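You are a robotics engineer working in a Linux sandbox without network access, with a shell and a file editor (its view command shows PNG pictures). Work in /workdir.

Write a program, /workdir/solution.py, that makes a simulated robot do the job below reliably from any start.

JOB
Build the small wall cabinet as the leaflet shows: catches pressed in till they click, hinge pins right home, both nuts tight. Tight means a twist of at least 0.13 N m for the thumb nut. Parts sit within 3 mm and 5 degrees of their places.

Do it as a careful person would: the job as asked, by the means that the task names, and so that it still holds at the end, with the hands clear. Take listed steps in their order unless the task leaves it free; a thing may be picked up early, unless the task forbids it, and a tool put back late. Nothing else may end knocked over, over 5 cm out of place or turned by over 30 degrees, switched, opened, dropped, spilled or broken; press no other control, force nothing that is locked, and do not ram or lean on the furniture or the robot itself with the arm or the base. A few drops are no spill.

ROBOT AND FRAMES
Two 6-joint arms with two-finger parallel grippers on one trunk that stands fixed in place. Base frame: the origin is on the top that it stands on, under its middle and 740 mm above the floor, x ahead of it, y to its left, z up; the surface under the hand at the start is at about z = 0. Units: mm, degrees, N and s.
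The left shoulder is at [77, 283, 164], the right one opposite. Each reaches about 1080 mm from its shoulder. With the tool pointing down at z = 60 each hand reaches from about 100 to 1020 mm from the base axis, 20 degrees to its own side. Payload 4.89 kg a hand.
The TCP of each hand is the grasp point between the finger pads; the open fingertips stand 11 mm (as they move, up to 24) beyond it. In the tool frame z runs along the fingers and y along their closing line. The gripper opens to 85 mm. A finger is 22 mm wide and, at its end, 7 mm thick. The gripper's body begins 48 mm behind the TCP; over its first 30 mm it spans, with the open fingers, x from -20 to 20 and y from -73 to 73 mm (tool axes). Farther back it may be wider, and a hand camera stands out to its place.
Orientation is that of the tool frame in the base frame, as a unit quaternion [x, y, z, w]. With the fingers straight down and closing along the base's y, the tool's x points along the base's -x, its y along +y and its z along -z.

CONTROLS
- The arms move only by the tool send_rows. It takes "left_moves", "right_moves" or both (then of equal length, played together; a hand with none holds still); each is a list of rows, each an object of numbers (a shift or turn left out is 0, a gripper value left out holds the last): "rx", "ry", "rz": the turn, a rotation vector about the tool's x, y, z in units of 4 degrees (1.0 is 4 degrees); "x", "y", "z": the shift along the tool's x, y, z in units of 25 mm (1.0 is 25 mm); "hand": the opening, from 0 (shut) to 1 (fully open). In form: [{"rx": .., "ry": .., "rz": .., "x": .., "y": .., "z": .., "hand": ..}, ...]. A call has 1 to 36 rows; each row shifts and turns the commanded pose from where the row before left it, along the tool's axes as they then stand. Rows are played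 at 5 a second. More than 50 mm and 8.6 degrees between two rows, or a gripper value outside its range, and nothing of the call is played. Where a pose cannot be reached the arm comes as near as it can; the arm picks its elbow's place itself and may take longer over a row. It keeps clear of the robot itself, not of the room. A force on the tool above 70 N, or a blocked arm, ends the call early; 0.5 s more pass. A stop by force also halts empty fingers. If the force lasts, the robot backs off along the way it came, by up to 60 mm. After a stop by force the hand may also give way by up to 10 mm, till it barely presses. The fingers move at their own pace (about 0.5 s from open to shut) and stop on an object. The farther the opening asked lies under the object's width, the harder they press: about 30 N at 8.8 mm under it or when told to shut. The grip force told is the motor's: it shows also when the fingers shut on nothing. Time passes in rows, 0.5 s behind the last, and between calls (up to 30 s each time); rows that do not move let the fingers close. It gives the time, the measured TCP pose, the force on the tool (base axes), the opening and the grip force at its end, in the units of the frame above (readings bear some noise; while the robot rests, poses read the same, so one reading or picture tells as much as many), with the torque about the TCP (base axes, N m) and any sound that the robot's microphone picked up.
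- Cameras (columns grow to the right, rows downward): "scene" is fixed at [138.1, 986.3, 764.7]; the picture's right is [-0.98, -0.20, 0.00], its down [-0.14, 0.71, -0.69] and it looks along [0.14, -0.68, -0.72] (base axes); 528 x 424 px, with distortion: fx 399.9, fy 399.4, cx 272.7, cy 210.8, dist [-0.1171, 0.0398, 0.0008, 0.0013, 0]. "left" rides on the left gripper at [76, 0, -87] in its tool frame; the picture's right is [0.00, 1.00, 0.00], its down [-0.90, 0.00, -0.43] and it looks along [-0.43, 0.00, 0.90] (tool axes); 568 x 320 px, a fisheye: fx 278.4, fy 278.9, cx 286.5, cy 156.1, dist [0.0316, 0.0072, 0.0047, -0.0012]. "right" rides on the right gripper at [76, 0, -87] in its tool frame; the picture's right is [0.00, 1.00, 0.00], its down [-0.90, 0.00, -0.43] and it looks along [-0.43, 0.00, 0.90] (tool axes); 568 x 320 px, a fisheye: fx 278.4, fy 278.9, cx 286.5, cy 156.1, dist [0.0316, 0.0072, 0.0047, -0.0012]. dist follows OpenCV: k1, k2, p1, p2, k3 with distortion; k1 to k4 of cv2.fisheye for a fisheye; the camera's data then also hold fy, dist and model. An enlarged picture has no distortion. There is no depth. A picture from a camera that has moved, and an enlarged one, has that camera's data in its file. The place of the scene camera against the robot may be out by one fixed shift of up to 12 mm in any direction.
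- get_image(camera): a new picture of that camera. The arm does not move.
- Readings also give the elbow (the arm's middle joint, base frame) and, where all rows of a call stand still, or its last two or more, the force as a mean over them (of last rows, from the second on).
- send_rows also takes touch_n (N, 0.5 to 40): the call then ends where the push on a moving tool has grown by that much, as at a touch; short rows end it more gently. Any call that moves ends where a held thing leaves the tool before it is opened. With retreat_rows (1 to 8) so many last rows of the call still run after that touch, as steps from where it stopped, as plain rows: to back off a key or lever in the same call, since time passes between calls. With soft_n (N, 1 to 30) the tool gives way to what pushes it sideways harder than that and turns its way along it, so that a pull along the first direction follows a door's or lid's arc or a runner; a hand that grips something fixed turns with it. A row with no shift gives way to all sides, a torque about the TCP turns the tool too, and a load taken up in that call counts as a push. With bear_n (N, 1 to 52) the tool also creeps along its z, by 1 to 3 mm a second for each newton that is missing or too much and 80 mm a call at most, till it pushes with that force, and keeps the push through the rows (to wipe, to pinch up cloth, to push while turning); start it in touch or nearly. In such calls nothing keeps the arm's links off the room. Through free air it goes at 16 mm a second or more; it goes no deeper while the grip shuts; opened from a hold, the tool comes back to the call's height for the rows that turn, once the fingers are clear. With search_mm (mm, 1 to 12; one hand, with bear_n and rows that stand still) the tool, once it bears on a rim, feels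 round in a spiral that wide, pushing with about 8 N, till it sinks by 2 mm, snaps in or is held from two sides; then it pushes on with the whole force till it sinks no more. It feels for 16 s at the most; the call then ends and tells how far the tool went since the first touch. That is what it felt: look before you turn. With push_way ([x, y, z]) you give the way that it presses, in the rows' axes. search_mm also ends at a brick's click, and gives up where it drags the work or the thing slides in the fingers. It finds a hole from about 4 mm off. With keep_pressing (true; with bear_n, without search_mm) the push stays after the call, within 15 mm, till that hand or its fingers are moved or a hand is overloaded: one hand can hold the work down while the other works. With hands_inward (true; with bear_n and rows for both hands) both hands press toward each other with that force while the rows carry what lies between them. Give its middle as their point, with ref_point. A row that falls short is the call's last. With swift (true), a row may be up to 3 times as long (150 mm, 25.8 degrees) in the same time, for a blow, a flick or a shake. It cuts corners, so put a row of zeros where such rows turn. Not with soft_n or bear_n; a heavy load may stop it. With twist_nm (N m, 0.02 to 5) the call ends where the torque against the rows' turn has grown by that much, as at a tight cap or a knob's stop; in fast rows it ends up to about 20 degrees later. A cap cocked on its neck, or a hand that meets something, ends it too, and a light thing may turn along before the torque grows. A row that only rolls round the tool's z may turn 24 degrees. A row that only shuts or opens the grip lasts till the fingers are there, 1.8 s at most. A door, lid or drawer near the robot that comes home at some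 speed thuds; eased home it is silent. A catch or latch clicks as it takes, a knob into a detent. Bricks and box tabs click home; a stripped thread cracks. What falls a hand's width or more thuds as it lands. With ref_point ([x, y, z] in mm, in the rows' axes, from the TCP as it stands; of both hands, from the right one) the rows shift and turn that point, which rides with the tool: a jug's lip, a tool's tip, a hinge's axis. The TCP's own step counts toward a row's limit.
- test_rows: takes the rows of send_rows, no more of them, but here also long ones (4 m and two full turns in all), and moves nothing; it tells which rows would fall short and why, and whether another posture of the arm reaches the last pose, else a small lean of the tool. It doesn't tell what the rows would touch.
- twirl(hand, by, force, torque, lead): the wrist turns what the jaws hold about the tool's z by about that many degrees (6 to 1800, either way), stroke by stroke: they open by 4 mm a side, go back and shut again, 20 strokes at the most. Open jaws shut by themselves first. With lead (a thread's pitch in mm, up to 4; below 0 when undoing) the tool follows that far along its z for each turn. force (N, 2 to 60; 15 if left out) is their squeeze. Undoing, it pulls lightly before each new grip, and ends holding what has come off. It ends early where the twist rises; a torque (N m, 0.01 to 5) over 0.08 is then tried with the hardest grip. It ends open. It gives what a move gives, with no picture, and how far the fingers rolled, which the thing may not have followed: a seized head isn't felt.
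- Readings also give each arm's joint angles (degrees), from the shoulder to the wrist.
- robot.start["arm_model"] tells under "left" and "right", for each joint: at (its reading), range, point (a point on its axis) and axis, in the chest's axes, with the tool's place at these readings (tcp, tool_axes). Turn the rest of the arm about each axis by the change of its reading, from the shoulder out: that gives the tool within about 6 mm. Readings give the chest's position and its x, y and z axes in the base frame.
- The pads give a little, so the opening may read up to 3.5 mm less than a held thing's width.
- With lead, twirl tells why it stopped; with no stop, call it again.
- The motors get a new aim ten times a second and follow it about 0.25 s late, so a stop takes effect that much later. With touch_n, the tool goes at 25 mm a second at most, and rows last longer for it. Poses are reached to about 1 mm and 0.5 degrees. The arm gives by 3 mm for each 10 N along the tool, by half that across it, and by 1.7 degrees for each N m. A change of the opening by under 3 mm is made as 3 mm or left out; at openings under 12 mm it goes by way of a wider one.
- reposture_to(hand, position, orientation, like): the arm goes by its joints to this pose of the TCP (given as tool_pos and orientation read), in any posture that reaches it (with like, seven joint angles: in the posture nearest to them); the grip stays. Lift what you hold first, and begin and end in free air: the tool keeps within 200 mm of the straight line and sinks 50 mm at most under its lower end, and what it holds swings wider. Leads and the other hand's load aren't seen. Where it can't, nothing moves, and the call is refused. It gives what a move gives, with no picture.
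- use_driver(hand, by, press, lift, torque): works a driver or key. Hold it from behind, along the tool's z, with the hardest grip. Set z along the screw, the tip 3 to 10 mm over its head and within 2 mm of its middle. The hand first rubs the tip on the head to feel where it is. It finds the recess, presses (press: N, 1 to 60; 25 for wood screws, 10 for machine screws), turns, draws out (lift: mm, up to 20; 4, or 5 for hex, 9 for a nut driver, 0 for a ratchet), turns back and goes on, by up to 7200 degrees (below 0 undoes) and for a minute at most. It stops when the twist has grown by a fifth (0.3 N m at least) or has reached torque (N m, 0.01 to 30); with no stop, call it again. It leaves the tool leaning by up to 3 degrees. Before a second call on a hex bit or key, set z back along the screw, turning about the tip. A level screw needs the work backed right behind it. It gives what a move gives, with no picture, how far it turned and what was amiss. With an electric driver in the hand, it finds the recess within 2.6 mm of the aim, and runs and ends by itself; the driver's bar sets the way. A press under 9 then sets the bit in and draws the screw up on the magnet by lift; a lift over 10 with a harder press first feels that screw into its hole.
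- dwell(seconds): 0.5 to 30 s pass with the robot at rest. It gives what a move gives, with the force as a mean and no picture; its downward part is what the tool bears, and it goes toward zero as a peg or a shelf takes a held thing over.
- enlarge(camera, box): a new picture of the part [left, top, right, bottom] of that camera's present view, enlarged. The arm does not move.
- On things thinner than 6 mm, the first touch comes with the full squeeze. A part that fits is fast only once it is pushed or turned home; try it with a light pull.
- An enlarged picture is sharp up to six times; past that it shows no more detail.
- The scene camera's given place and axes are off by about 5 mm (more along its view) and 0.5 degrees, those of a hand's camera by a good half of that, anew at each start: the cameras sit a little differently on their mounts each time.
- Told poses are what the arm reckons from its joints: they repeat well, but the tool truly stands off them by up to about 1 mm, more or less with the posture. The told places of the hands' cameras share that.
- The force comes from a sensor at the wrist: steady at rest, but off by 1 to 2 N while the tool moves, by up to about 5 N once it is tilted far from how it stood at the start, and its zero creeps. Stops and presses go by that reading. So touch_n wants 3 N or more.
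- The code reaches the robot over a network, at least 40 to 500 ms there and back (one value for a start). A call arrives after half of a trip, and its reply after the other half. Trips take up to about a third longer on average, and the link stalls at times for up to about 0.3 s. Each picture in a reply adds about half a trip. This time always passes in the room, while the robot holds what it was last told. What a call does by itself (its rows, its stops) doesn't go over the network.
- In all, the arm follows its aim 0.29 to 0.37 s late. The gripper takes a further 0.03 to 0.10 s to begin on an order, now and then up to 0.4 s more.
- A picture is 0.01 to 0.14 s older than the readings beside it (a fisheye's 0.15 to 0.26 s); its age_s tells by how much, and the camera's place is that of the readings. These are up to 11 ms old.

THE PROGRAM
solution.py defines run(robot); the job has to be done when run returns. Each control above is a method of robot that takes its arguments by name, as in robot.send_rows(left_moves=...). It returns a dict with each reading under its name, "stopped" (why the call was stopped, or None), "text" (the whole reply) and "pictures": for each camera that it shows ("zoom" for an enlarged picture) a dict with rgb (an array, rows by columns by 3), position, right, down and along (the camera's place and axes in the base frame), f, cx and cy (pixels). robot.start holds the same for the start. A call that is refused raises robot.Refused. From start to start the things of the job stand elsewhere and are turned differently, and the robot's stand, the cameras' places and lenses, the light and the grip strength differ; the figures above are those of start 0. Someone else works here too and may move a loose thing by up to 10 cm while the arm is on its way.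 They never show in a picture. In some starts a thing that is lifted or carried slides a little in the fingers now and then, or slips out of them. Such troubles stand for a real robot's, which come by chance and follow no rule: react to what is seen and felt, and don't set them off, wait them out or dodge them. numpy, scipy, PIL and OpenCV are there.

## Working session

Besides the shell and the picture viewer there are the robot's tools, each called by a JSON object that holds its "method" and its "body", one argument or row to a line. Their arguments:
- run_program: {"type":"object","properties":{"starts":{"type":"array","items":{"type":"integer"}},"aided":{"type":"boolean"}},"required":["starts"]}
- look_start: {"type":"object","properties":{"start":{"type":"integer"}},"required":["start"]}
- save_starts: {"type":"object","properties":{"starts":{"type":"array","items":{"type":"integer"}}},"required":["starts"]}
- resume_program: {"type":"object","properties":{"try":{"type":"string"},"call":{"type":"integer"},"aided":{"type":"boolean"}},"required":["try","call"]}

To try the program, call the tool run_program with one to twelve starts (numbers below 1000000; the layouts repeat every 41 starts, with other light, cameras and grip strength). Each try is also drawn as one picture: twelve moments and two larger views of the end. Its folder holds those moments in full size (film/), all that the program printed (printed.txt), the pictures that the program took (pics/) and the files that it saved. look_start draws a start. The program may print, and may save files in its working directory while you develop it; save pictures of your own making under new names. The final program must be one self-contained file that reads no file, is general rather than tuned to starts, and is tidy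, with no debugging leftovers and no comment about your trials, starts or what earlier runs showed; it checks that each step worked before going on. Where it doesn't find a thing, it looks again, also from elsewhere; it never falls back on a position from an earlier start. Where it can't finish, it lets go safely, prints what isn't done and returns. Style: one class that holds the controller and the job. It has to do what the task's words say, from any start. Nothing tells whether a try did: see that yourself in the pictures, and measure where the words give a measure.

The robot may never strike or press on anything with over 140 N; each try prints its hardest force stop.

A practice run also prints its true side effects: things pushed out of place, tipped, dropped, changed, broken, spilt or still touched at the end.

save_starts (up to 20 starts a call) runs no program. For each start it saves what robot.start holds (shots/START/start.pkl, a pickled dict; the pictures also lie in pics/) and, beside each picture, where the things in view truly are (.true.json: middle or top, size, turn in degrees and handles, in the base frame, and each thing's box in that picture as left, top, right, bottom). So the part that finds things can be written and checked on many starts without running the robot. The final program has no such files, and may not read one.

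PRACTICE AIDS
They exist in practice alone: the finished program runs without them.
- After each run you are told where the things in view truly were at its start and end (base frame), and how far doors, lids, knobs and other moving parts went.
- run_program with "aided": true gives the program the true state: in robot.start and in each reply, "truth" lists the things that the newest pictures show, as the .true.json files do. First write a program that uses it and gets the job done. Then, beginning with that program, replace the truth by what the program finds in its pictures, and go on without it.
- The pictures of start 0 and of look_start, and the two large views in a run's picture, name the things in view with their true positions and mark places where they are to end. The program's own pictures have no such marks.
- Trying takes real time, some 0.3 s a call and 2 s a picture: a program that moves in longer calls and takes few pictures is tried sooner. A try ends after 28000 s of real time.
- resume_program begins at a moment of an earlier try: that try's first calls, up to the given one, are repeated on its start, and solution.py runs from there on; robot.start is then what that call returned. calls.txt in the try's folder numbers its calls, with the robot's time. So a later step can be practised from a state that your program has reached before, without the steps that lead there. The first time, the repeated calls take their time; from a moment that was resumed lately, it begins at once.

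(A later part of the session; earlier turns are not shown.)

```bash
            - np.degrees(np.arccos(min(-T[2, 2], 1))) - max(abs(arms[0][0][5]) - 60, 0) / 12
        return max(merit, 1)

    def plans(self, thing, places, grasps):
        """The ways (merit, hand, grasp, width, turn) of taking a thing to one of the places, best first."""
        plans = []
        for hand in HANDS:
            for rank, (grasp, width) in enumerate(grasps):
                picks = [(self.ease(hand, thing.pose @ S @ grasp, width + 14, thing, 100), S) for S in KINDS[thing.name].alike]
                if max(here for here, _ in picks) > 0:
                    there = max(self.ease(hand, place @ grasp, width + 6, thing, 60) for place in places)
                    plans += [(here + there - rank, hand, grasp, width, S) for here, S in picks if here + there > 0]
        return sorted(plans, key=lambda plan: -plan[0])

    def settle(self, hand, goal, back=(0, 0, 4), turns=True):
        """Aims the tool closely at a pose. Each move ends a little off at random, so the misses are averaged."""
        self.move(hand, goal, step=25, rest=3)
        for count in range(1, 7):
            T = self.pose(hand)
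            turn = turn_between(T, goal) * turns
            askew = abs(turn[2]) > 0.15 or norm(turn) > 0.4
            end = shift(*(goal - T)[:3, 3] / count) @ T @ spin(turn * askew)
            if self.move(hand, shift(*back) @ end @ spin(UP * 1.2 * askew), end, rest=3)["stopped"]:
                raise RuntimeError("the hand met something")
            if count > 1 and not askew:
                return

    def back_off(self, hand, distance):
        return self.move(hand, self.pose(hand) @ shift(z=-distance), step=30, rest=2)

    def check_load(self, hand):
        thing = self.held[hand]
        if thing is not None and self.width(hand) < thing.width - 4:
            self.held[hand] = None
            self.forget(thing)
            self.note("LOST", thing.name, self.pose(hand)[:3, 3])
            raise RuntimeError("the " + thing.name + " slipped out of the fingers")

    def take(self, hand, thing, grasp, width, turn):
        """Measures a thing from behind its grasp, grips it and lifts it."""
        if not self.examine(hand, thing):
            self.forget(*self.loose(*PARTS))
            self.mistaken.append((thing.name, thing.pose[:2, 3]))
            raise RuntimeError("the " + thing.name + " was not where it had been seen")
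        goal = thing.pose @ turn @ grasp
        tips = at(goal, [(x, y, fingertip(width)) for x in (-11, 11) for y in (-width / 2, width / 2)])
        goal = shift(z=max(0.8 - tips[:, 2].min(), 0)) @ goal
        self.settle(hand, goal @ shift(z=-28))
        self.move(hand, self.pose(hand) @ shift(z=28), touch_n=6, step=5, rest=2)
        if at(inv(goal), self.pose(hand)[:3, 3])[2] > -3:
            self.grip(hand, 0)
        self.note("  grip", self.width(hand), self.force(hand), at(inv(goal), self.pose(hand)[:3, 3]).round(2))
        if not width - 3.5 < self.width(hand) < width + 1.5:
            self.grip(hand, width + 14)
            self.back_off(hand, 80)
            self.hindered.append((hand, goal))
            raise RuntimeError("the grip missed the " + thing.name)
        error = inv(self.pose(hand)) @ thing.pose @ turn @ grasp
        thing.in_hand = shift(error[0, 3], 0, error[2, 3]) @ spin((0, turn_between(np.eye(4), error)[1], 0)) @ inv(grasp)
        thing.width, self.held[hand] = width, thing
        self.slide(hand, UP * 14, step=5)
        self.back_off(hand, 90)

    def pick(self, thing, plans):
        """Takes a thing by the first plan that the arm can follow; gives the hand, or None."""
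        tried = []
        for _, hand, grasp, width, turn in plans:
            T = thing.pose @ turn @ grasp
            if len(tried) < 8 and not any(h == hand and np.allclose(T, H, atol=0.4) for h, H in tried):
                tried.append((hand, T))
                if self.go(hand, T @ shift(z=-100), [T], opening=width + 14):
                    self.note("pick", thing.name, hand, round(_), "lean", round(np.degrees(np.arccos(min(-T[2, 2], 1)))), "at", grasp[:3, 3].round())
                    self.take(hand, thing, grasp, width, turn)
                    return hand
                self.hindered.append((hand, T))
        return None

    def carry(self, hand, places, offset, **options):
        """Takes the held thing to `offset` beside the handiest of the places; gives its number, or None."""
        thing = self.held[hand]
        poses = [place @ inv(thing.in_hand) for place in places]
        merits = [self.ease(hand, T, thing.width + 6, thing, 60) for T in poses]
        for i in np.argsort(merits)[::-1][:6]:
            if self.go(hand, shift(*offset) @ poses[i], [poses[i]], **options):
                return i
        return None

    def aim(self, hand, seat):
        """The tool's pose that has the held thing on a seat of the cabinet."""
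        return self.cabinet.pose @ seat @ inv(self.held[hand].in_hand)

    def lower(self, hand, goal, force=5.0, beyond=2.0, step=5.0):
        """Goes down to a pose till it is felt; gives how far short of it the tool ended."""
        self.slide(hand, UP * (goal[2, 3] - beyond - self.pose(hand)[2, 3]), touch_n=force, step=step, rest=1)
        return self.pose(hand)[2, 3] - goal[2, 3]

    def feel_in(self, hand, force=8.0, reach=3.5, **options):
        return self.send(hand, [{}] * 2, bear_n=force, search_mm=reach, **options)

    def release(self, hand, seat=None, wider=9.0, back=80.0):
        thing, self.held[hand] = self.held[hand], None
        thing.seat = seat
        thing.pose = self.pose(hand) @ thing.in_hand if seat is None else self.cabinet.pose @ seat
        self.grip(hand, thing.width + wider)
        self.back_off(hand, back)

    def put_down(self, hand, places):
        """Sets the held thing down on one of the places."""
        thing = self.held[hand]
        chosen = self.carry(hand, places, UP * 45)
        if chosen is None:
            raise RuntimeError("no way to put the " + thing.name + " down")
        goal = places[chosen] @ inv(thing.in_hand)
        self.settle(hand, shift(z=12) @ goal)
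        self.note("  down", round(self.lower(hand, goal, 3.5, 1.0, 2.5), 2))
        self.release(hand)
        thing.pose[2, 3] = places[chosen][2, 3]

    def free_spots(self, thing):
        """Bare places on the table, roomy and central ones first."""
        points = np.array([(x, y, 0.0) for x in range(130, 560, 25) for y in range(-400, 420, 25)])
        _, bare = self.against_table(np.vstack([points + offset for offset in self.ring((0, 0, 0), 22, 8)]))
        points = points[bare.reshape(8, -1).all(0)]
        rooms = [min(self.clearance(np.array([(x, y, z, 0) for z in (8, 60)]), [thing]),
                     norm(self.clutter[:, :2] - (x, y)).min(), 70) for x, y, _ in points]
        spots = []
        for i in np.argsort(0.12 * norm(points - (240, 0, 0)) - rooms):
            if rooms[i] > 25 and all(norm(points[i] - spot) > 55 for spot in spots):
                spots.append(points[i])
        return spots[:6]

    def shift_nearer(self, thing, places):
        """Moves a thing to a free spot from where one hand can take it to the places."""
        sort, options = KINDS[thing.name], []
        for spot in self.free_spots(thing):
            poses = [frame(spot + UP * min(sort.heights), yaw) for yaw in range(0, 360, 30)]
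            for pose in poses if sort.turn else poses[:1]:
                balls = filling(thing.name)
                if self.clearance(np.c_[at(pose, balls[:, :3]), balls[:, 3]], [thing]) > 12:
                    with self.imagine(thing, pose):
                        options += [(plan[0], pose) for plan in self.plans(thing, places, sort.grasps)[:1]]
            if len(options) > (5 if sort.turn else 1):
                break
        options.sort(key=lambda option: -option[0])
        rests = [pose @ S for merit, pose in options[:5] if merit > options[0][0] - 40
                 for S in (sort.alike[::3] if not sort.turn else [np.eye(4)])]
        hand = rests and self.pick(thing, self.plans(thing, rests, sort.grasps + list(sort.makeshift)))
        if not hand:
            raise RuntimeError("no hand can take the " + thing.name)
        self.put_down(hand, rests)

    @contextmanager
    def imagine(self, thing, pose):
        true_pose, thing.pose = thing.pose, pose
        yield
        thing.pose = true_pose

    def fetch(self, name, places):
        """Gets a thing of this kind into a hand that can bring it to one of the places; gives that hand."""
        for hand in HANDS:
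            if self.held[hand] is not None and self.held[hand].name == name:
                return hand
        if not self.loose(name):
            self.survey()
        if not self.loose(name):
            raise RuntimeError("no " + name + " was found")
        for moved_nearer in (False, True):
            choices = [(self.plans(thing, places, KINDS[name].grasps), thing) for thing in self.loose(name)]
            for plans, thing in sorted(choices, key=lambda choice: -choice[0][0][0] if choice[0] else 0):
                hand = self.pick(thing, plans)
                if hand:
                    return hand
            if not moved_nearer:
                self.shift_nearer(self.loose(name)[0], places)
        raise RuntimeError("no hand can bring the " + name)

    def bring(self, name, seat, offset):
        """Fetches a part to `offset` (cabinet's axes) beside its seat and measures the cabinet from there.

        Gives the hand and the seat, turned as the part is.
        """
        seats = [seat @ S for S in KINDS[name].alike]
        hand = self.fetch(name, [self.cabinet.pose @ T for T in seats])
        for _ in range(2):
            chosen = self.carry(hand, [self.cabinet.pose @ T for T in seats], self.cabinet.pose[:3, :3] @ offset)
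            if chosen is None:
                raise RuntimeError("no way to the cabinet with the " + name)
            if self.glance(hand):
                self.measure_held(hand)
                return hand, seats[chosen]
            self.look_for_cabinet(hand)
        raise RuntimeError("the cabinet could not be measured")

    def measure_held(self, hand):
        thing = self.held[hand]
        points = at(thing.in_hand, corners(thing.name, 5))
        points[:, 0] = np.maximum(points[:, 0], -18)
        self.shoot(hand, at(self.pose(hand), points))

    def measure_door(self, hand):
        """The door can swivel on the stud that it is held by."""
        door = self.held[hand]
        self.held[hand] = None
        picture = self.shoot(hand, at(self.pose(hand), [(x, y, 26) for x in (-40, 190) for y in (-170, 170)]))
        self.held[hand] = door
        stud = shift(*at(inv(door.in_hand), (0, 0, 18)))

        def outline(eye):
            return moved(inv(stud), door_outline(eye))

        score, pose = self.scan(picture, lightness, outline, picture["tool"] @ door.in_hand @ stud, 3, np.arange(-20, 20.1), 1.5)[0]
        pose, share = self.fit([(picture, lightness, outline)], pose, (1.5, 1.5, 1.5, 1.5, 1.5, 2), (4, 2, 1, 0.5, 0.5))
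        change = inv(picture["tool"] @ door.in_hand @ stud) @ pose
        self.note("  held door", round(score, 2), round(share, 2), change[:3, 3].round(2), turn_between(np.eye(4), change).round(2))
        if share < 0.7:
            raise RuntimeError("the door could not be measured in the hand")
        door.in_hand = inv(picture["tool"]) @ pose @ inv(stud)
        return pose @ inv(stud)

    def note(self, *words):
        pass
E
cat > src/60_job.py <<'E'

    # ------------------------------------------------------------------ the job

    def prepare(self):
        """Looks over the table and gauges both cameras."""
        if self.cabinet is None:
            self.survey()
        for hand in HANDS:
            if hand not in self.calibrated:
                self.calibrate(hand)

    def make_room(self):
        """Draws the cabinet nearer if the leaflet stands in the way of a hinge pin."""
        ends = np.c_[at(self.cabinet.pose, [(s * 232, HINGE_Y, HINGE_Z - 6) for s in (1, -1)]), (8, 8)]
        others = [thing for thing in self.things if thing.name != "leaflet"]
        lack = 10 - self.clearance(ends, others)
        self.note("room", round(lack, 1))
        if lack < 3:
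            return
        walls = [self.cabinet.pose @ frame((s * 144, 25, RIM), 90 + flip) @ from_above(-20, 12.0)[0]
                 for s in (1, -1) for flip in (0, 180)]
        near = sorted(walls, key=lambda T: T[0, 3])[:2]
        free = self.clearance(np.c_[at(self.cabinet.pose, filling("cabinet")[:, :3]), filling("cabinet")[:, 3]],
                              [self.cabinet, *self.loose("leaflet")])
        pull = np.array([-min(1.15 * lack, free - 3, 35), 0, 0])
        self.note("pull", pull, free)
        for hand, T in sorted(((hand, T) for hand in HANDS for T in near), key=lambda way: -self.ease(*way, 30, self.cabinet, 60)):
            if self.go(hand, shift(z=60) @ T, [T, shift(*pull) @ T], opening=34):
                if self.lower(hand, T, beyond=0) < 3:
                    self.grip(hand, 0)
                    self.slide(hand, pull, step=3, rest=2)
                    self.set_cabinet(shift(*pull) @ self.cabinet.pose)
                    self.grip(hand, 34)
                self.back_off(hand, 80)
                self.look_for_cabinet(hand)
                return

    def insert(self, hand, seat, entry, force=5.0):
        """Lowers the held part by `entry` into its seat, feeling for the way in if it bears on the rim."""
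        goal = self.aim(hand, seat)
        self.settle(hand, shift(z=entry + 3) @ goal)
        short = self.lower(hand, goal, force)
        self.note("  short", round(short, 2))
        for _ in range(2):
            if short > 2.5:
                self.feel_in(hand)
                short = self.lower(hand, goal, force + 2)
                self.note("  short", round(short, 2), at(inv(goal), self.pose(hand)[:3, 3]).round(2))
        if short > 2.5:
            self.slide(hand, UP * (entry + 25 - short), step=15)
            raise RuntimeError("the " + self.held[hand].name + " did not go in")

    def inspect(self, hand, thing):
        self.shoot(hand, at(thing.pose, corners(thing.name, 12)))

    def set_in(self, name, seat, entry):
        """Puts a board or a rail into its grooves, or a spacer or the bar on the studs."""
        hand, seat = self.bring(name, seat, UP * (entry + 16))
        thing = self.held[hand]
        self.insert(hand, seat, entry)
        self.release(hand, seat, back=entry + 50)
        self.inspect(hand, thing)

    def stand_up(self):
        """Turns a lying catch on to its stem, with a grip that leans over its magnet."""
        if not self.loose("lying catch"):
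            return
        catch = ([thing for thing in self.held.values() if thing is not None] + self.loose("lying catch"))[0]
        places = [frame(spot + 10.5 * UP, yaw) @ inv(LIE) for spot in self.free_spots(catch)[:3] for yaw in range(0, 360, 45)]
        hand = self.fetch("lying catch", places)
        catch = self.held[hand]
        self.put_down(hand, places)
        catch.name, catch.pose = "standing catch", frame(catch.pose[:3, 3])

    def set_catch(self, block):
        if not self.loose("standing catch", "lying catch"):
            self.survey()
        if not self.loose("standing catch"):
            self.stand_up()
        hand, seat = self.bring("standing catch", frame((*block, BLOCK_TOP + 2.5)), UP * 38)
        catch, goal = self.held[hand], self.aim(hand, seat)
        self.shoot(hand, np.vstack([self.ring(at(self.cabinet.pose, (*block, BLOCK_TOP)), 14), at(self.pose(hand) @ catch.in_hand, corners(catch.name, 4))]))
        self.settle(hand, shift(z=11) @ goal)
        short = self.lower(hand, goal, 6)
        heard = self.state["text"]
        if "snap" not in heard and short > 4:
            heard += self.feel_in(hand, 12)["text"]
        if "snap" not in heard:
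            heard += self.send(hand, [{}] * 8, bear_n=25)["text"]
        self.note("  short", round(short, 2), at(inv(goal), self.pose(hand)[:3, 3]).round(2))
        if "snap" not in heard:
            self.slide(hand, UP * 35, step=15)
            raise RuntimeError("the catch did not click")
        self.release(hand, seat, back=50)
        self.inspect(hand, catch)

    def set_door(self):
        seat, hinge, slowly = frame((0, 0, RIM)), (0, HINGE_Y, 0), {"step": 20, "turn": 3, "rest": 5}
        hand = self.fetch("door", [self.cabinet.pose @ seat])
        door = self.held[hand]
        self.measure_door(hand)
        for aside in (130, 90, 60):
            if self.go(hand, shift(*self.cabinet.pose[:3, :3] @ (0, -aside, 100)) @ self.aim(hand, seat), **slowly):
                self.measure_door(hand)
                picture = self.shoot(hand, at(self.cabinet.pose, [(x, y, RIM) for x in (-170, 170) for y in (0, 130)]))
                if not (self.find_cabinet(picture) or self.find_cabinet(picture, 120)):
                    self.note("cabinet unseen")
                break
        if not self.go(hand, shift(z=30) @ self.aim(hand, seat), [self.aim(hand, seat)], **slowly):
            raise RuntimeError("no way to the cabinet with the door")
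        for _ in range(5):
            pose = self.measure_door(hand)
            if abs(turn_between(pose, self.cabinet.pose)[2]) < 0.35 and norm(turn_between(pose, self.cabinet.pose)) < 1:
                break
            self.move(hand, shift(z=24) @ self.aim(hand, seat), step=5, turn=1, rest=4)
        miss = at(self.cabinet.pose @ seat, hinge) - at(pose, hinge)
        goal = shift(*miss) @ self.pose(hand)
        for sideways in (0, 1.2, -1.2):
            self.settle(hand, shift(*self.cabinet.pose[:3, :3] @ (sideways, 0, 18)) @ goal, turns=False)
            short = self.lower(hand, goal, 5, 3, 2.5)
            self.note("  short", round(short, 2), self.force(hand), self.torque(hand))
            if short < 2.5:
                break
            self.slide(hand, UP * (20 - short), step=4)
        else:
            raise RuntimeError("the door's knuckles did not go between the cabinet's")
        self.release(hand, seat, 20, 100)
        picture = self.look_for_cabinet(hand)

    def set_pin(self, side):
        seat = frame((side * 134.5, HINGE_Y, HINGE_Z), 90 + 90 * side)
        hand, seat = self.bring("pin", seat, np.array([side * 56.0, 0, 22]))
        pin = self.held[hand]
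        out = side * self.cabinet.pose[:3, 0]
        self.settle(hand, shift(*out * 54) @ self.aim(hand, seat), out * 3)
        for push in (14, 60, 60, 60):
            before = self.cabinet.pose
            remaining = (self.pose(hand) - self.aim(hand, seat))[:3, 3] @ out
            self.note("  pin", round(remaining, 2), at(inv(self.aim(hand, seat)), self.pose(hand)[:3, 3]).round(2), self.force(hand))
            if remaining < 1.0:
                break
            self.slide(hand, -out * min(push, remaining + 2), step=3, touch_n=12, rest=3)
            if not self.glance(hand):
                self.note("  no glance")
            if push == 14 and (before - self.cabinet.pose)[:3, 3] @ out > 3:
                self.slide(hand, out * 14, step=5)
                self.back_off(hand, 30)
                raise RuntimeError("the pin missed its hole")
        self.release(hand, seat, back=50)
        self.inspect(hand, pin)

    def set_nut(self, stud):
        hand, seat = self.bring("nut", frame((*stud, RIM + 48.5)), UP * 24)
        nut, goal = self.held[hand], self.aim(hand, seat)
        self.settle(hand, shift(z=11) @ goal)
        self.note("  short", round(self.lower(hand, goal, 4), 2))
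        self.feel_in(hand)
        self.note("  felt", at(inv(goal), self.pose(hand)[:3, 3]).round(2))
        self.held[hand], rolled = None, 0
        for _ in range(3):
            reply = self.call("twirl", hand=hand, by=1200, force=15, torque=0.17, lead=1.0)
            if reply["stopped"]:
                break
        self.held[hand] = nut
        self.note("  end", at(inv(goal), self.pose(hand)[:3, 3]).round(2))
        self.release(hand, seat, back=50)
        self.inspect(hand, nut)

    def steps(self):
        yield "looking over the table", self.prepare, ()
        yield "making room", self.make_room, ()
        for i, block in enumerate(BLOCKS, 1):
            yield f"catch {i}", self.set_catch, (block,)
        for i, x in enumerate(GROOVES, 1):
            yield f"shelf {i}", self.set_in, ("shelf", frame((x, 0, FLOOR + 36), 90), RIM - FLOOR)
        yield "divider", self.set_in, ("divider", frame((0, 0, FLOOR + 29)), RIM - FLOOR)
        for i, x in enumerate(NOTCHES, 1):
            yield f"rail {i}", self.set_in, ("rail", frame((x, 0, NOTCH_FLOOR + 4), 90), RIM - NOTCH_FLOOR)
        yield "door", self.set_door, ()
        for i, side in enumerate(sorted((1, -1), key=lambda side: -side * self.cabinet.pose[0, 0]), 1):
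            yield f"hinge pin {i}", self.set_pin, (side,)
        for i, stud in enumerate(STUDS, 1):
            yield f"spacer {i}", self.set_in, ("spacer", frame((*stud, RIM + 22)), STUD_TOP - DOOR_THICK)
        yield "pull bar", self.set_in, ("bar", frame((0, STUDS[0][1], RIM + 36)), STUD_TOP - 32)
        for i, stud in enumerate(STUDS, 1):
            yield f"nut {i}", self.set_nut, (stud,)
E
sed -i 's/^from functools import lru_cache/from contextlib import contextmanager\nfrom functools import lru_cache/' src/10_head.py
./build.sh e3.py
cat > t.py <<'E'
from off import *
import time
for run in sorted(glob.glob('runs/012_*'))[int(sys.argv[1])::2]:
    s=builder(); s.survey_pictures=[p for p in shots(run) if p['tag']=='survey']
    K=pickle.load(open(run+'/truth.pkl','rb')); t0=time.time()
    s.take_stock(); o=[]
    for t in s.things:
        c=at(t.pose,(0,-6.7,0)) if t.name in('cabinet','door') else t.pose[:3,3]
        d,k=min(((norm(c[:2]-k['centre'][:2]),i) for i,k in enumerate(K))); k=K[k]
        if t.name not in('leaflet','rack','strip') and (d>8 or k['name'][-3:]!=t.name[-3:] or (t.name in('cabinet','door') and abs(wrap(k['yaw']-yaw_of(t.pose)))>3)): o.append('%s(%d,%d,%d)'%(t.name,*t.pose[:2,3],yaw_of(t.pose)))
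    print(run[14:],len(s.things),'%.0fs'%(time.time()-t0),len(s.clutter),*o,'missing',[n for n in PARTS if s.missing(n)],[t.name[0] for t in s.things if 'catch' in t.name]); pickle.dump((s.things,s.clutter),open(run+'/things2.pkl','wb'))
E
(OMP_NUM_THREADS=1 python3 t.py 0 > o1.txt 2>&1 & OMP_NUM_THREADS=1 python3 t.py 1 > o2.txt 2>&1; wait); cat o1.txt o2.txt
```

```text
11 20 50s 1081 nut(69,183,0) standing catch(335,-103,0) standing catch(291,72,0) missing [] ['s', 's']
13 20 48s 1101 nut(128,62,0) standing catch(354,-71,0) standing catch(332,-26,0) missing [] ['s', 's']
2 20 43s 1573 nut(131,259,0) standing catch(535,123,0) missing [] ['s', 's']
5 20 36s 965 standing catch(441,-54,0) standing catch(441,-95,0) missing [] ['s', 's']
12 20 50s 785 bar(418,-352,21) nut(239,51,0) standing catch(305,-69,0) missing [] ['s', 's']
17 20 48s 1089 nut(279,128,0) standing catch(306,-125,0) missing [] ['s', 's']
20 20 42s 1085 divider(484,-114,9) bar(472,-312,9) spacer(447,-50,0) nut(108,175,0) standing catch(366,-92,0) missing [] ['s', 's']
9 20 37s 1109 nut(87,152,0) standing catch(322,-72,0) missing [] ['s', 's']
```

```bash
cd /workdir && ls && wc -l src/* && cat build.sh
```

```text
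ba.py
build.sh
core.py
dev.py
dev0.py
e1.py
e2.py
e3.py
e4.py
e5.py
exp.py
layouts.pkl
mkexp.py
mont.py
mounts.pkl
o1.txt
o2.txt
off.py
pics
runs
shots
show.py
solution.py
src
start0
t.py
t2.py
tools.py
view
x_cam.pkl
x_tool.pkl
  104 src/10_head.py
  271 src/15_shapes.py
  268 src/20_motion.py
   33 src/30_vision.py
  145 src/35_fit.py
  219 src/40_find.py
  248 src/50_handle.py
  186 src/60_job.py
 1474 total
#!/bin/bash
cd /workdir
if [ -n "$1" ]; then cat src/[1-8]*.py dev.py $1 > solution.py; else cat src/*.py > solution.py; fi
cat src/[1-8]*.py > core.py
python3 -c "import ast;ast.parse(open('solution.py').read())"
```

```bash
cd /workdir && cat src/10_head.py src/15_shapes.py
```

```text
"""Builds the small wall cabinet with two arms and their hand cameras.

Lengths are in mm, angles in degrees. Poses are 4 x 4 matrices in the base frame.
"""
from contextlib import contextmanager
from functools import lru_cache
from itertools import islice
from types import SimpleNamespace

import cv2
import numpy as np
from scipy.ndimage import gaussian_filter1d
from scipy.spatial.distance import cdist
from scipy.spatial.transform import Rotation

HANDS = ("left", "right")
SIDE = {"left": 1, "right": -1}
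OTHER = {"left": "right", "right": "left"}
UP = np.array([0.0, 0.0, 1.0])

# The cabinet in its own frame: x along its length, hinges towards -y, z from the table.
RIM, FLOOR = 85.0, 6.0
GROOVES = (-46.0, 46.0)
NOTCHES = (-108.0, -13.0, 79.0)
NOTCH_FLOOR = 70.0
BLOCKS = ((113.0, 88.0), (-75.0, 88.0))
BLOCK_TOP = 70.5
HINGE_Y, HINGE_Z = -117.0, 85.5
# The door in its own frame: the cabinet's axes, z from its underside.
DOOR_THICK, STUD_TOP = 12.0, 48.0
STUDS = ((-48.0, 90.0), (48.0, 90.0))


def shift(x=0.0, y=0.0, z=0.0):
    T = np.eye(4)
    T[:3, 3] = x, y, z
    return T


def spin(vector):
    """The turn by a rotation vector in degrees."""
    T = np.eye(4)
    T[:3, :3] = Rotation.from_rotvec(vector, degrees=True).as_matrix()
    return T


def frame(point, yaw=0.0):
    return shift(*point) @ spin(UP * yaw)


def inv(T):
    out = np.eye(4)
    out[:3, :3] = T[:3, :3].T
    out[:3, 3] = -T[:3, :3].T @ T[:3, 3]
    return out


def at(T, points):
    return np.asarray(points, float) @ T[:3, :3].T + T[:3, 3]


def yaw_of(T):
    return np.degrees(np.arctan2(T[1, 0], T[0, 0]))


def turn_between(A, B):
    """The rotation vector from A to B, in A's axes."""
    return Rotation.from_matrix(A[:3, :3].T @ B[:3, :3]).as_rotvec(degrees=True)


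def wrap(angle):
    return (angle + 180.0) % 360.0 - 180.0


def norm(v):
    return np.linalg.norm(v, axis=-1)


def unit(v):
    return v / np.maximum(norm(v), 1e-9)[..., None]


def beads(a, b, radius, count):
    """Balls (x, y, z, radius) in a row."""
    return np.c_[np.linspace(a, b, count), np.full(count, float(radius))]


def fingertip(width):
    """How far the fingertips stand beyond the TCP at an opening."""
    return np.sqrt(57.06 ** 2 - (width / 2 - 5.0) ** 2) - 32.85


DOWN = spin((0, 180, 0))
LIE = spin((0, 90, 0))
MOUNT = shift(76, 0, -87) @ spin((0, -25.5, 0)) @ spin((0, 0, 90))
MAST = beads((-15, 0, 20), (-180, 0, 800), 45, 18)
WALL_X = 830.0
PARKING = (75.0, 120.0, 160.0, -140.0)
# Where the hands look from: first round, and for what is still missing then.
VIEWS = ((("left", (450, 600, 400), 0), ("left", (430, 230, 400), 0), ("left", (330, 520, 380), -80),
          ("left", (260, 170, 380), -100), ("right", (400, -170, 400), 0), ("right", (300, -380, 380), 60),
          ("right", (240, -20, 380), 100)),
         (("right", (400, -560, 380), 0), ("right", (170, 30, 260), 100), ("right", (200, 290, 260), 80),
          ("left", (290, 560, 260), -100), ("left", (420, 800, 400), 0)))


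# An outline is an array of edge points: place, direction of the edge, direction to its brighter side.

def line(a, b, bright, step=3.0):
    a, b = np.asarray(a, float), np.asarray(b, float)
    count = max(1, int(norm(b - a) / step))
    points = a + (b - a) * ((np.arange(count) + 0.5) / count)[:, None]
    return np.c_[points, np.tile(np.r_[unit(b - a), bright], (count, 1))]


def circle(centre, radius, bright, count=24):
    """A level circle that is brighter outside (1) or inside (-1)."""
    angles = np.linspace(0, 2 * np.pi, count, endpoint=False)
    out = np.c_[np.cos(angles), np.sin(angles), np.zeros(count)]
    return np.c_[np.asarray(centre, float) + radius * out, np.cross(UP, out), bright * out]


def oblong(x, y, z, step=3.0):
    """A bright level face with its corners at plus and minus x and y."""
    return np.vstack([line((-x + 1, s * y, z), (x - 1, s * y, z), (0, -s, 0), step) for s in (1, -1)]
                     + [line((s * x, -y + 1, z), (s * x, y - 1, z), (-s, 0, 0), min(step, y / 8)) for s in (1, -1)])


def flanks(eye, radius, low, high, bright, step=1.5):
    """The two sides of a cylinder round the z axis, as seen from the eye."""
    towards = np.r_[eye[:2], 0] / max(norm(eye[:2]), radius * 1.01)
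    cosine = radius / max(norm(eye[:2]), radius * 1.01)
    outs = [cosine * towards + s * np.sqrt(1 - cosine ** 2) * np.cross(UP, towards) for s in (1, -1)]
    return np.vstack([line(radius * out + low * UP, radius * out + high * UP, bright * out, step) for out in outs])


def end_arc(eye, radius, z, facing, bright, count=24):
    """The part of a cylinder's end (facing up: 1, down: -1) that borders on the background."""
    edges = circle((0, 0, z), radius, 1, count)
    side_seen = ((eye - edges[:, :3]) * edges[:, 6:]).sum(1) > 0
    edges[:, 6:] = bright * (edges[:, 6:] + facing * UP)
    return edges[side_seen != ((eye[2] - z) * facing > 0)]


def moved(T, edges):
    return np.c_[at(T, edges[:, :3]), edges[:, 3:6] @ T[:3, :3].T, edges[:, 6:] @ T[:3, :3].T]


def cabinet_outline(eye):
    edges = []
    for s in (1, -1):
        edges += [line((s * 150, -107, RIM), (s * 150, 107, RIM), (-s, 0, 0)),
                  line((-90, s * 110, RIM), (90, s * 110, RIM), (0, -s, 0)),
                  line((s * 138, -94, RIM), (s * 138, -6, RIM), (s, 0, 0)),
                  line((s * 138, 94, RIM), (s * 138, 6, RIM), (s, 0, 0))]
        for a, b in ((-135, -115), (-101, -52), (-40, -20), (-6, 40), (52, 72), (86, 135)):
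            edges.append(line((a, s * 98, RIM), (b, s * 98, RIM), (0, s, 0)))
        for k in (1, -1):
            for x in [x + k * 3.4 for x in GROOVES] + [x + k * 4.4 for x in NOTCHES]:
                edges.append(line((x, s * 99.5, RIM), (x, s * 101.5, RIM), (k, 0, 0), 1))
            edges.append(line((s * 139.5, k * 3.4, RIM), (s * 141.5, k * 3.4, RIM), (0, k, 0), 1))
    return np.vstack(edges)


def finger_outline(width):
    """The fingertips in the tool frame, as the hand's camera sees them against a bright ground."""
    tip, half, edges = fingertip(width) + 0.1, width / 2, []
    for s in (1, -1):
        edges += [line((8.5, s * (half + 1), tip), (8.5, s * (half + 5.5), tip), (0, 0, 1), 0.4),
                  line((10.7, s * (half + 6.6), tip - 6), (10.7, s * (half + 6.6), tip - 14), (0, s, 0), 0.7),
                  line((6, s * half, tip), (-6, s * half, tip), (0, -s, 0), 1.0)]
    return np.vstack(edges)


def lying(outline):
    """The outline of a round part, with its z axis laid along x."""
    return lambda eye: moved(LIE, outline(at(inv(LIE), eye)))


def door_outline(eye):
    return oblong(150, 110, DOOR_THICK, 4.0)


def knuckle_outline(spans, z):
    """Bright hinge knuckles that reach over these spans of x, on either side."""
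    return lambda eye: np.vstack([moved(shift(s * (a + b) / 2, HINGE_Y, z), oblong((b - a) / 2, 4, 4, 1.0))
                                  for a, b in spans for s in (1, -1)])


def leaflet_outline(eye):
    return np.vstack([line((0, -207, 0), (0, 207, 0), (1, 0, 0), 6.0),
                      *(line((2, s * 210, 0), (40, s * 210, 0), (0, -s, 0), 2.0) for s in (1, -1))])


def block_outline(eye):
    return circle((0, 0, 0), 4.3, 1, 40)


def shelf_outline(eye):
    edges = oblong(102, 3, 36)
    slot = [line((s * 3.4, -2, 36), (s * 3.4, 2, 36), (s, 0, 0), 0.8) for s in (1, -1)]
    return np.vstack([edges[np.abs(edges[:, 0]) > 5], *slot])


def divider_outline(eye):
    return oblong(142, 3, 29)


def bar_outline(eye):
    return np.vstack([oblong(80, 8, 4), circle((48, 0, 4), 3.7, 1, 12), circle((-48, 0, 4), 3.7, 1, 12)])


def rail_outline(eye):
    return np.vstack([flanks(eye, 4, -101, 101, -1, 3.0), *(end_arc(eye, 4, s * 102.5, s, -1, 32) for s in (1, -1))])


def pin_outline(eye):
    """Its tip is towards z."""
    shoulder = end_arc(eye, 6, -15.5, 1, -1, 36)
    return np.vstack([flanks(eye, 6, -33.5, -16.5, -1), flanks(eye, 2.5, -12, 29, -1), end_arc(eye, 5.4, -35.5, -1, -1),
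                      shoulder[np.abs(np.cross(unit(eye * (1, 1, 0)), shoulder[:, :3])[:, 2]) > 3]])


def catch_outline(eye):
    """Its magnet is towards z."""
    return np.vstack([flanks(eye, 7, -2, 9, 1, 0.8), flanks(eye, 4, -9.3, -5, 1, 0.8), end_arc(eye, 3.3, -10.5, -1, 1, 16),
                      end_arc(eye, 7, 9.5, 1, 1, 32)])


def magnet_outline(eye):
    return circle((0, 0, 10.5), 5.3, -1, 32)


def stud_outline(eye):
    """From the top of the stud down."""
    return np.vstack([flanks(eye, 3, -14, -1.5, 0, 0.6), end_arc(eye, 2.8, -0.5, 1, 0, 24)])


def spacer_outline(eye):
    return np.vstack([circle((0, 0, 10), 7, -1, 32), circle((0, 0, 10), 3.3, 1, 20)])


def nut_outline(eye):
    return circle((0, 0, 6.5), 8.8, -1, 36)


def lightness(rgb):
    return rgb.mean(-1)


def greenness(rgb):
    return rgb @ np.float32([-0.5, 2, -1])


def redness(rgb):
    return 200 * (rgb[..., 0] - rgb[..., 1]) / (rgb[..., 0] + rgb[..., 1] + 20)


def yellowness(rgb):
    return rgb[..., 0] - rgb[..., 2]


def is_gold(colours):
    body = np.mean(colours([(x, y, 4) for x in range(-32, -17, 2) for y in (-3.5, -2, 0, 2, 3.5)]), 0)
    grounds = [np.median(colours([(x, y, -14) for x in range(-10, 20, 5)]), 0) for y in (-15, 15)]
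    return body[2] < 0.55 * body[0] and all(yellowness(body) > yellowness(ground) + 35 for ground in grounds) \
        and any(ground[2] > 0.6 * ground[0] for ground in grounds)


def is_magnet(colours):
    disc, rim = (np.median(lightness(colours(circle((0, 0, 10), r, 1)[:, :3]))) for r in (2.5, 6.7))
    around = np.median(lightness(colours(circle((0, 0, 0), 15, 1)[:, :3])))
    return disc > 1.7 * rim and rim < 1.15 * around


def is_black(colours):
    body = np.median(colours(circle((-3, 0, 3), 3, 1)[:, :3]), 0)
    ground = colours(circle((0, 0, -6), 17, 1)[:, :3])
    return body.max() < 125 and np.mean(greenness(ground) > 1.3 * greenness(body) + 2) > 0.7


def is_domed(colours):
    middle, edge = (np.median(lightness(colours(circle((0, 0, 8), r, 1)[:, :3]))) for r in (1.5, 5.2))
    return middle > 0.7 * edge


def box(half, centre=(0, 0, 0), turn=(0, 0, 0)):
    return shift(*centre) @ spin(turn), np.array(half, float)


def from_above(tips, width, x=0.0, lean=0.0):
    """A grasp: the tool in the part's frame, shut to `width` along y with the middle of its tips at (x, 0, tips)."""
    return shift(x, 0, tips) @ spin((0, lean, 0)) @ DOWN @ shift(z=-fingertip(width)), width


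def leaning(bottom, width, x=0.0, leans=(20, -20, 35, -35, 50, -50)):
    """Grasps with a leaning tool, the lower corner of its tips just above the part's bottom."""
    return [from_above(bottom + 1 + 11 * abs(np.sin(a)), width, x - 7 * np.cos(a) * np.sign(a), np.degrees(a))
            for a in np.radians(leans)]


def turned(grasps, turns, x=0.0):
    """The grasps, turned about the vertical and shifted along x."""
    return [(shift(x) @ S @ T, width) for T, width in grasps for S in turns]


def kind(outline, shade, heights, boxes, turn=180, step=2.5, scale=2.0, least=0.6, looks=None, count=1,
         pitch=0.0, grasps=(), makeshift=(), alike=(np.eye(4),)):
    """What a kind of thing looks like, where it may lie, how big it is and how it is taken."""
    return SimpleNamespace(**locals())


HALF_TURN = [spin(UP * yaw) for yaw in (0, 180)]
ROUND = [spin(UP * yaw) for yaw in range(0, 360, 15)]
ROLLS = [spin((roll, 0, 0)) for roll in (0, 18, -18)]
KINDS = {
    "cabinet": kind(cabinet_outline, lightness, (0.0,),
                    [box((150, 110, 3), (0, 0, 3))] + [box((11, 10, 6), (x, y, BLOCK_TOP - 6)) for x, y in BLOCKS]
                    + [part for s in (1, -1) for part in (box((6, 110, RIM / 2), (s * 144, 0, RIM / 2)),
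                                                          box((150, 6, RIM / 2), (0, s * 104, RIM / 2)),
                                                          box((26, 6.5, 6.5), (s * 124, HINGE_Y, HINGE_Z)))],
                    step=2.0, scale=3.0, least=0.58),
    "door": kind(door_outline, lightness, (30.0,),
                 [box((150, 110, 6), (0, 0, 6))] + [box((3, 3, 18), (x, y, 30)) for x, y in STUDS]
                 + [box((11, 6.5, 6.5), (s * 124, HINGE_Y, 0.5)) for s in (1, -1)], scale=3.5, least=0.55,
                 grasps=[grasp for x, y in STUDS for grasp in turned(
                     [from_above(14.0, 6.0)], [frame((x, y, 0), np.degrees(np.arctan2(-x, y))) @ S for S in HALF_TURN])]),
    "leaflet": kind(leaflet_outline, lightness, (0.0,), [box((15, 212, 150), (81, 0, 127), (0, 27, 0)),
                                                         box((60, 212, 60), (130, 0, 60))],
                    turn=0, scale=3.5, least=0.35),
    "rack": kind(None, None, (0.0,), [box((80, 123, 3), (0, 0, 3)), box((5, 123, 11), (62, 0, 11)),
                                      box((5, 123, 11), (-62, 0, 11))]),
    "strip": kind(None, None, (0.0,), [box((200, 20, 5), (0, 0, 5))] + [box((3, 3, 6), (x, 0, 16)) for x in (-55, 55)]),
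    "shelf": kind(shelf_outline, lightness, (42.0,), [box((102, 3, 36))], count=2, grasps=[from_above(14.0, 6.0)],
                  alike=HALF_TURN),
    "divider": kind(divider_outline, lightness, (35.0,), [box((142, 3, 29))], step=2.0, grasps=[from_above(7.0, 6.0)],
                    alike=HALF_TURN),
    "rail": kind(lying(rail_outline), redness, (22.0, 4.0), [box((102.5, 4, 4))], step=3.0, count=3,
                 grasps=[from_above(-6.5, 8.0)], alike=HALF_TURN),
    "bar": kind(bar_outline, lightness, (4.0, 22.0), [box((80, 8, 4))], step=3.0, least=0.68, pitch=3.0,
                grasps=[from_above(-2.8, 16.0, x) for x in (0, 25, -25, 68, -68)], alike=HALF_TURN),
    "pin": kind(lying(pin_outline), yellowness, (24.0, 6.0), [box((10, 6, 6), (-25.5, 0, 0)), box((25, 2.5, 2.5), (10, 0, 0))],
                turn=360, step=7.5, scale=1.5, looks=is_gold, count=2, alike=ROLLS,
                grasps=turned([from_above(-5.0, 12.0)], HALF_TURN[1:], -29.5),
                makeshift=turned([from_above(-5.0, 12.0)] + leaning(-6, 12.0), HALF_TURN, -25.5)),
    "lying catch": kind(lying(catch_outline), greenness, (7.0,), [box((10.5, 7, 7))], turn=360, step=20.0, scale=1.2,
                        least=0.5, looks=is_black, count=2, grasps=leaning(-7, 14.0, 3.5, (50,)),
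                        makeshift=turned([from_above(-5.8, 14.0)] + leaning(-7, 14.0), HALF_TURN, 3.5)
                        + turned(leaning(-7, 21.0), [spin(UP * 90), spin(UP * -90)])),
    "standing catch": kind(magnet_outline, lightness, (12.5, 10.5), [box((7, 7, 10.5))], turn=0, scale=1.0, least=0.68,
                           looks=is_magnet, count=2, grasps=[from_above(-0.5, 14.0, -3.0)], makeshift=leaning(-5, 14.0),
                           alike=ROUND),
    "spacer": kind(spacer_outline, lightness, (10.0, 20.0), [box((7, 7, 10))], turn=0, scale=1.0, least=0.68, count=2,
                   grasps=[from_above(-4.0, 14.0)], makeshift=leaning(-9, 14.0), alike=ROUND),
    "nut": kind(nut_outline, lightness, (8.5, 18.5), [box((9, 9, 8.5))], turn=0, scale=1.0, least=0.68, looks=is_domed,
                count=2, grasps=[from_above(-5.0, 20.0)], makeshift=leaning(-8.5, 20.0), alike=ROUND),
}
PARTS = ("door", "shelf", "divider", "rail", "bar", "pin", "spacer", "nut", "standing catch", "lying catch")


@lru_cache(None)
def filling(name):
    """Balls that fill a kind of thing."""
    balls = []
    for centre, half in KINDS[name].boxes:
        radius = min(max(half.min(), 5.0), 10.0)
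        steps = [np.linspace(-1, 1, int(np.ceil(h / radius))) * (h - radius) if h > radius + 1 else [0] for h in half]
        points = at(centre, np.reshape(np.meshgrid(*steps), (3, -1)).T)
        balls.append(np.c_[points, np.full(len(points), radius)])
    return np.vstack(balls)


def corners(name, margin=0.0):
    signs = np.reshape(np.meshgrid(*[(-1, 1)] * 3), (3, -1)).T
    return np.vstack([at(centre, signs * (half + (margin, margin, 0))) for centre, half in KINDS[name].boxes])
```

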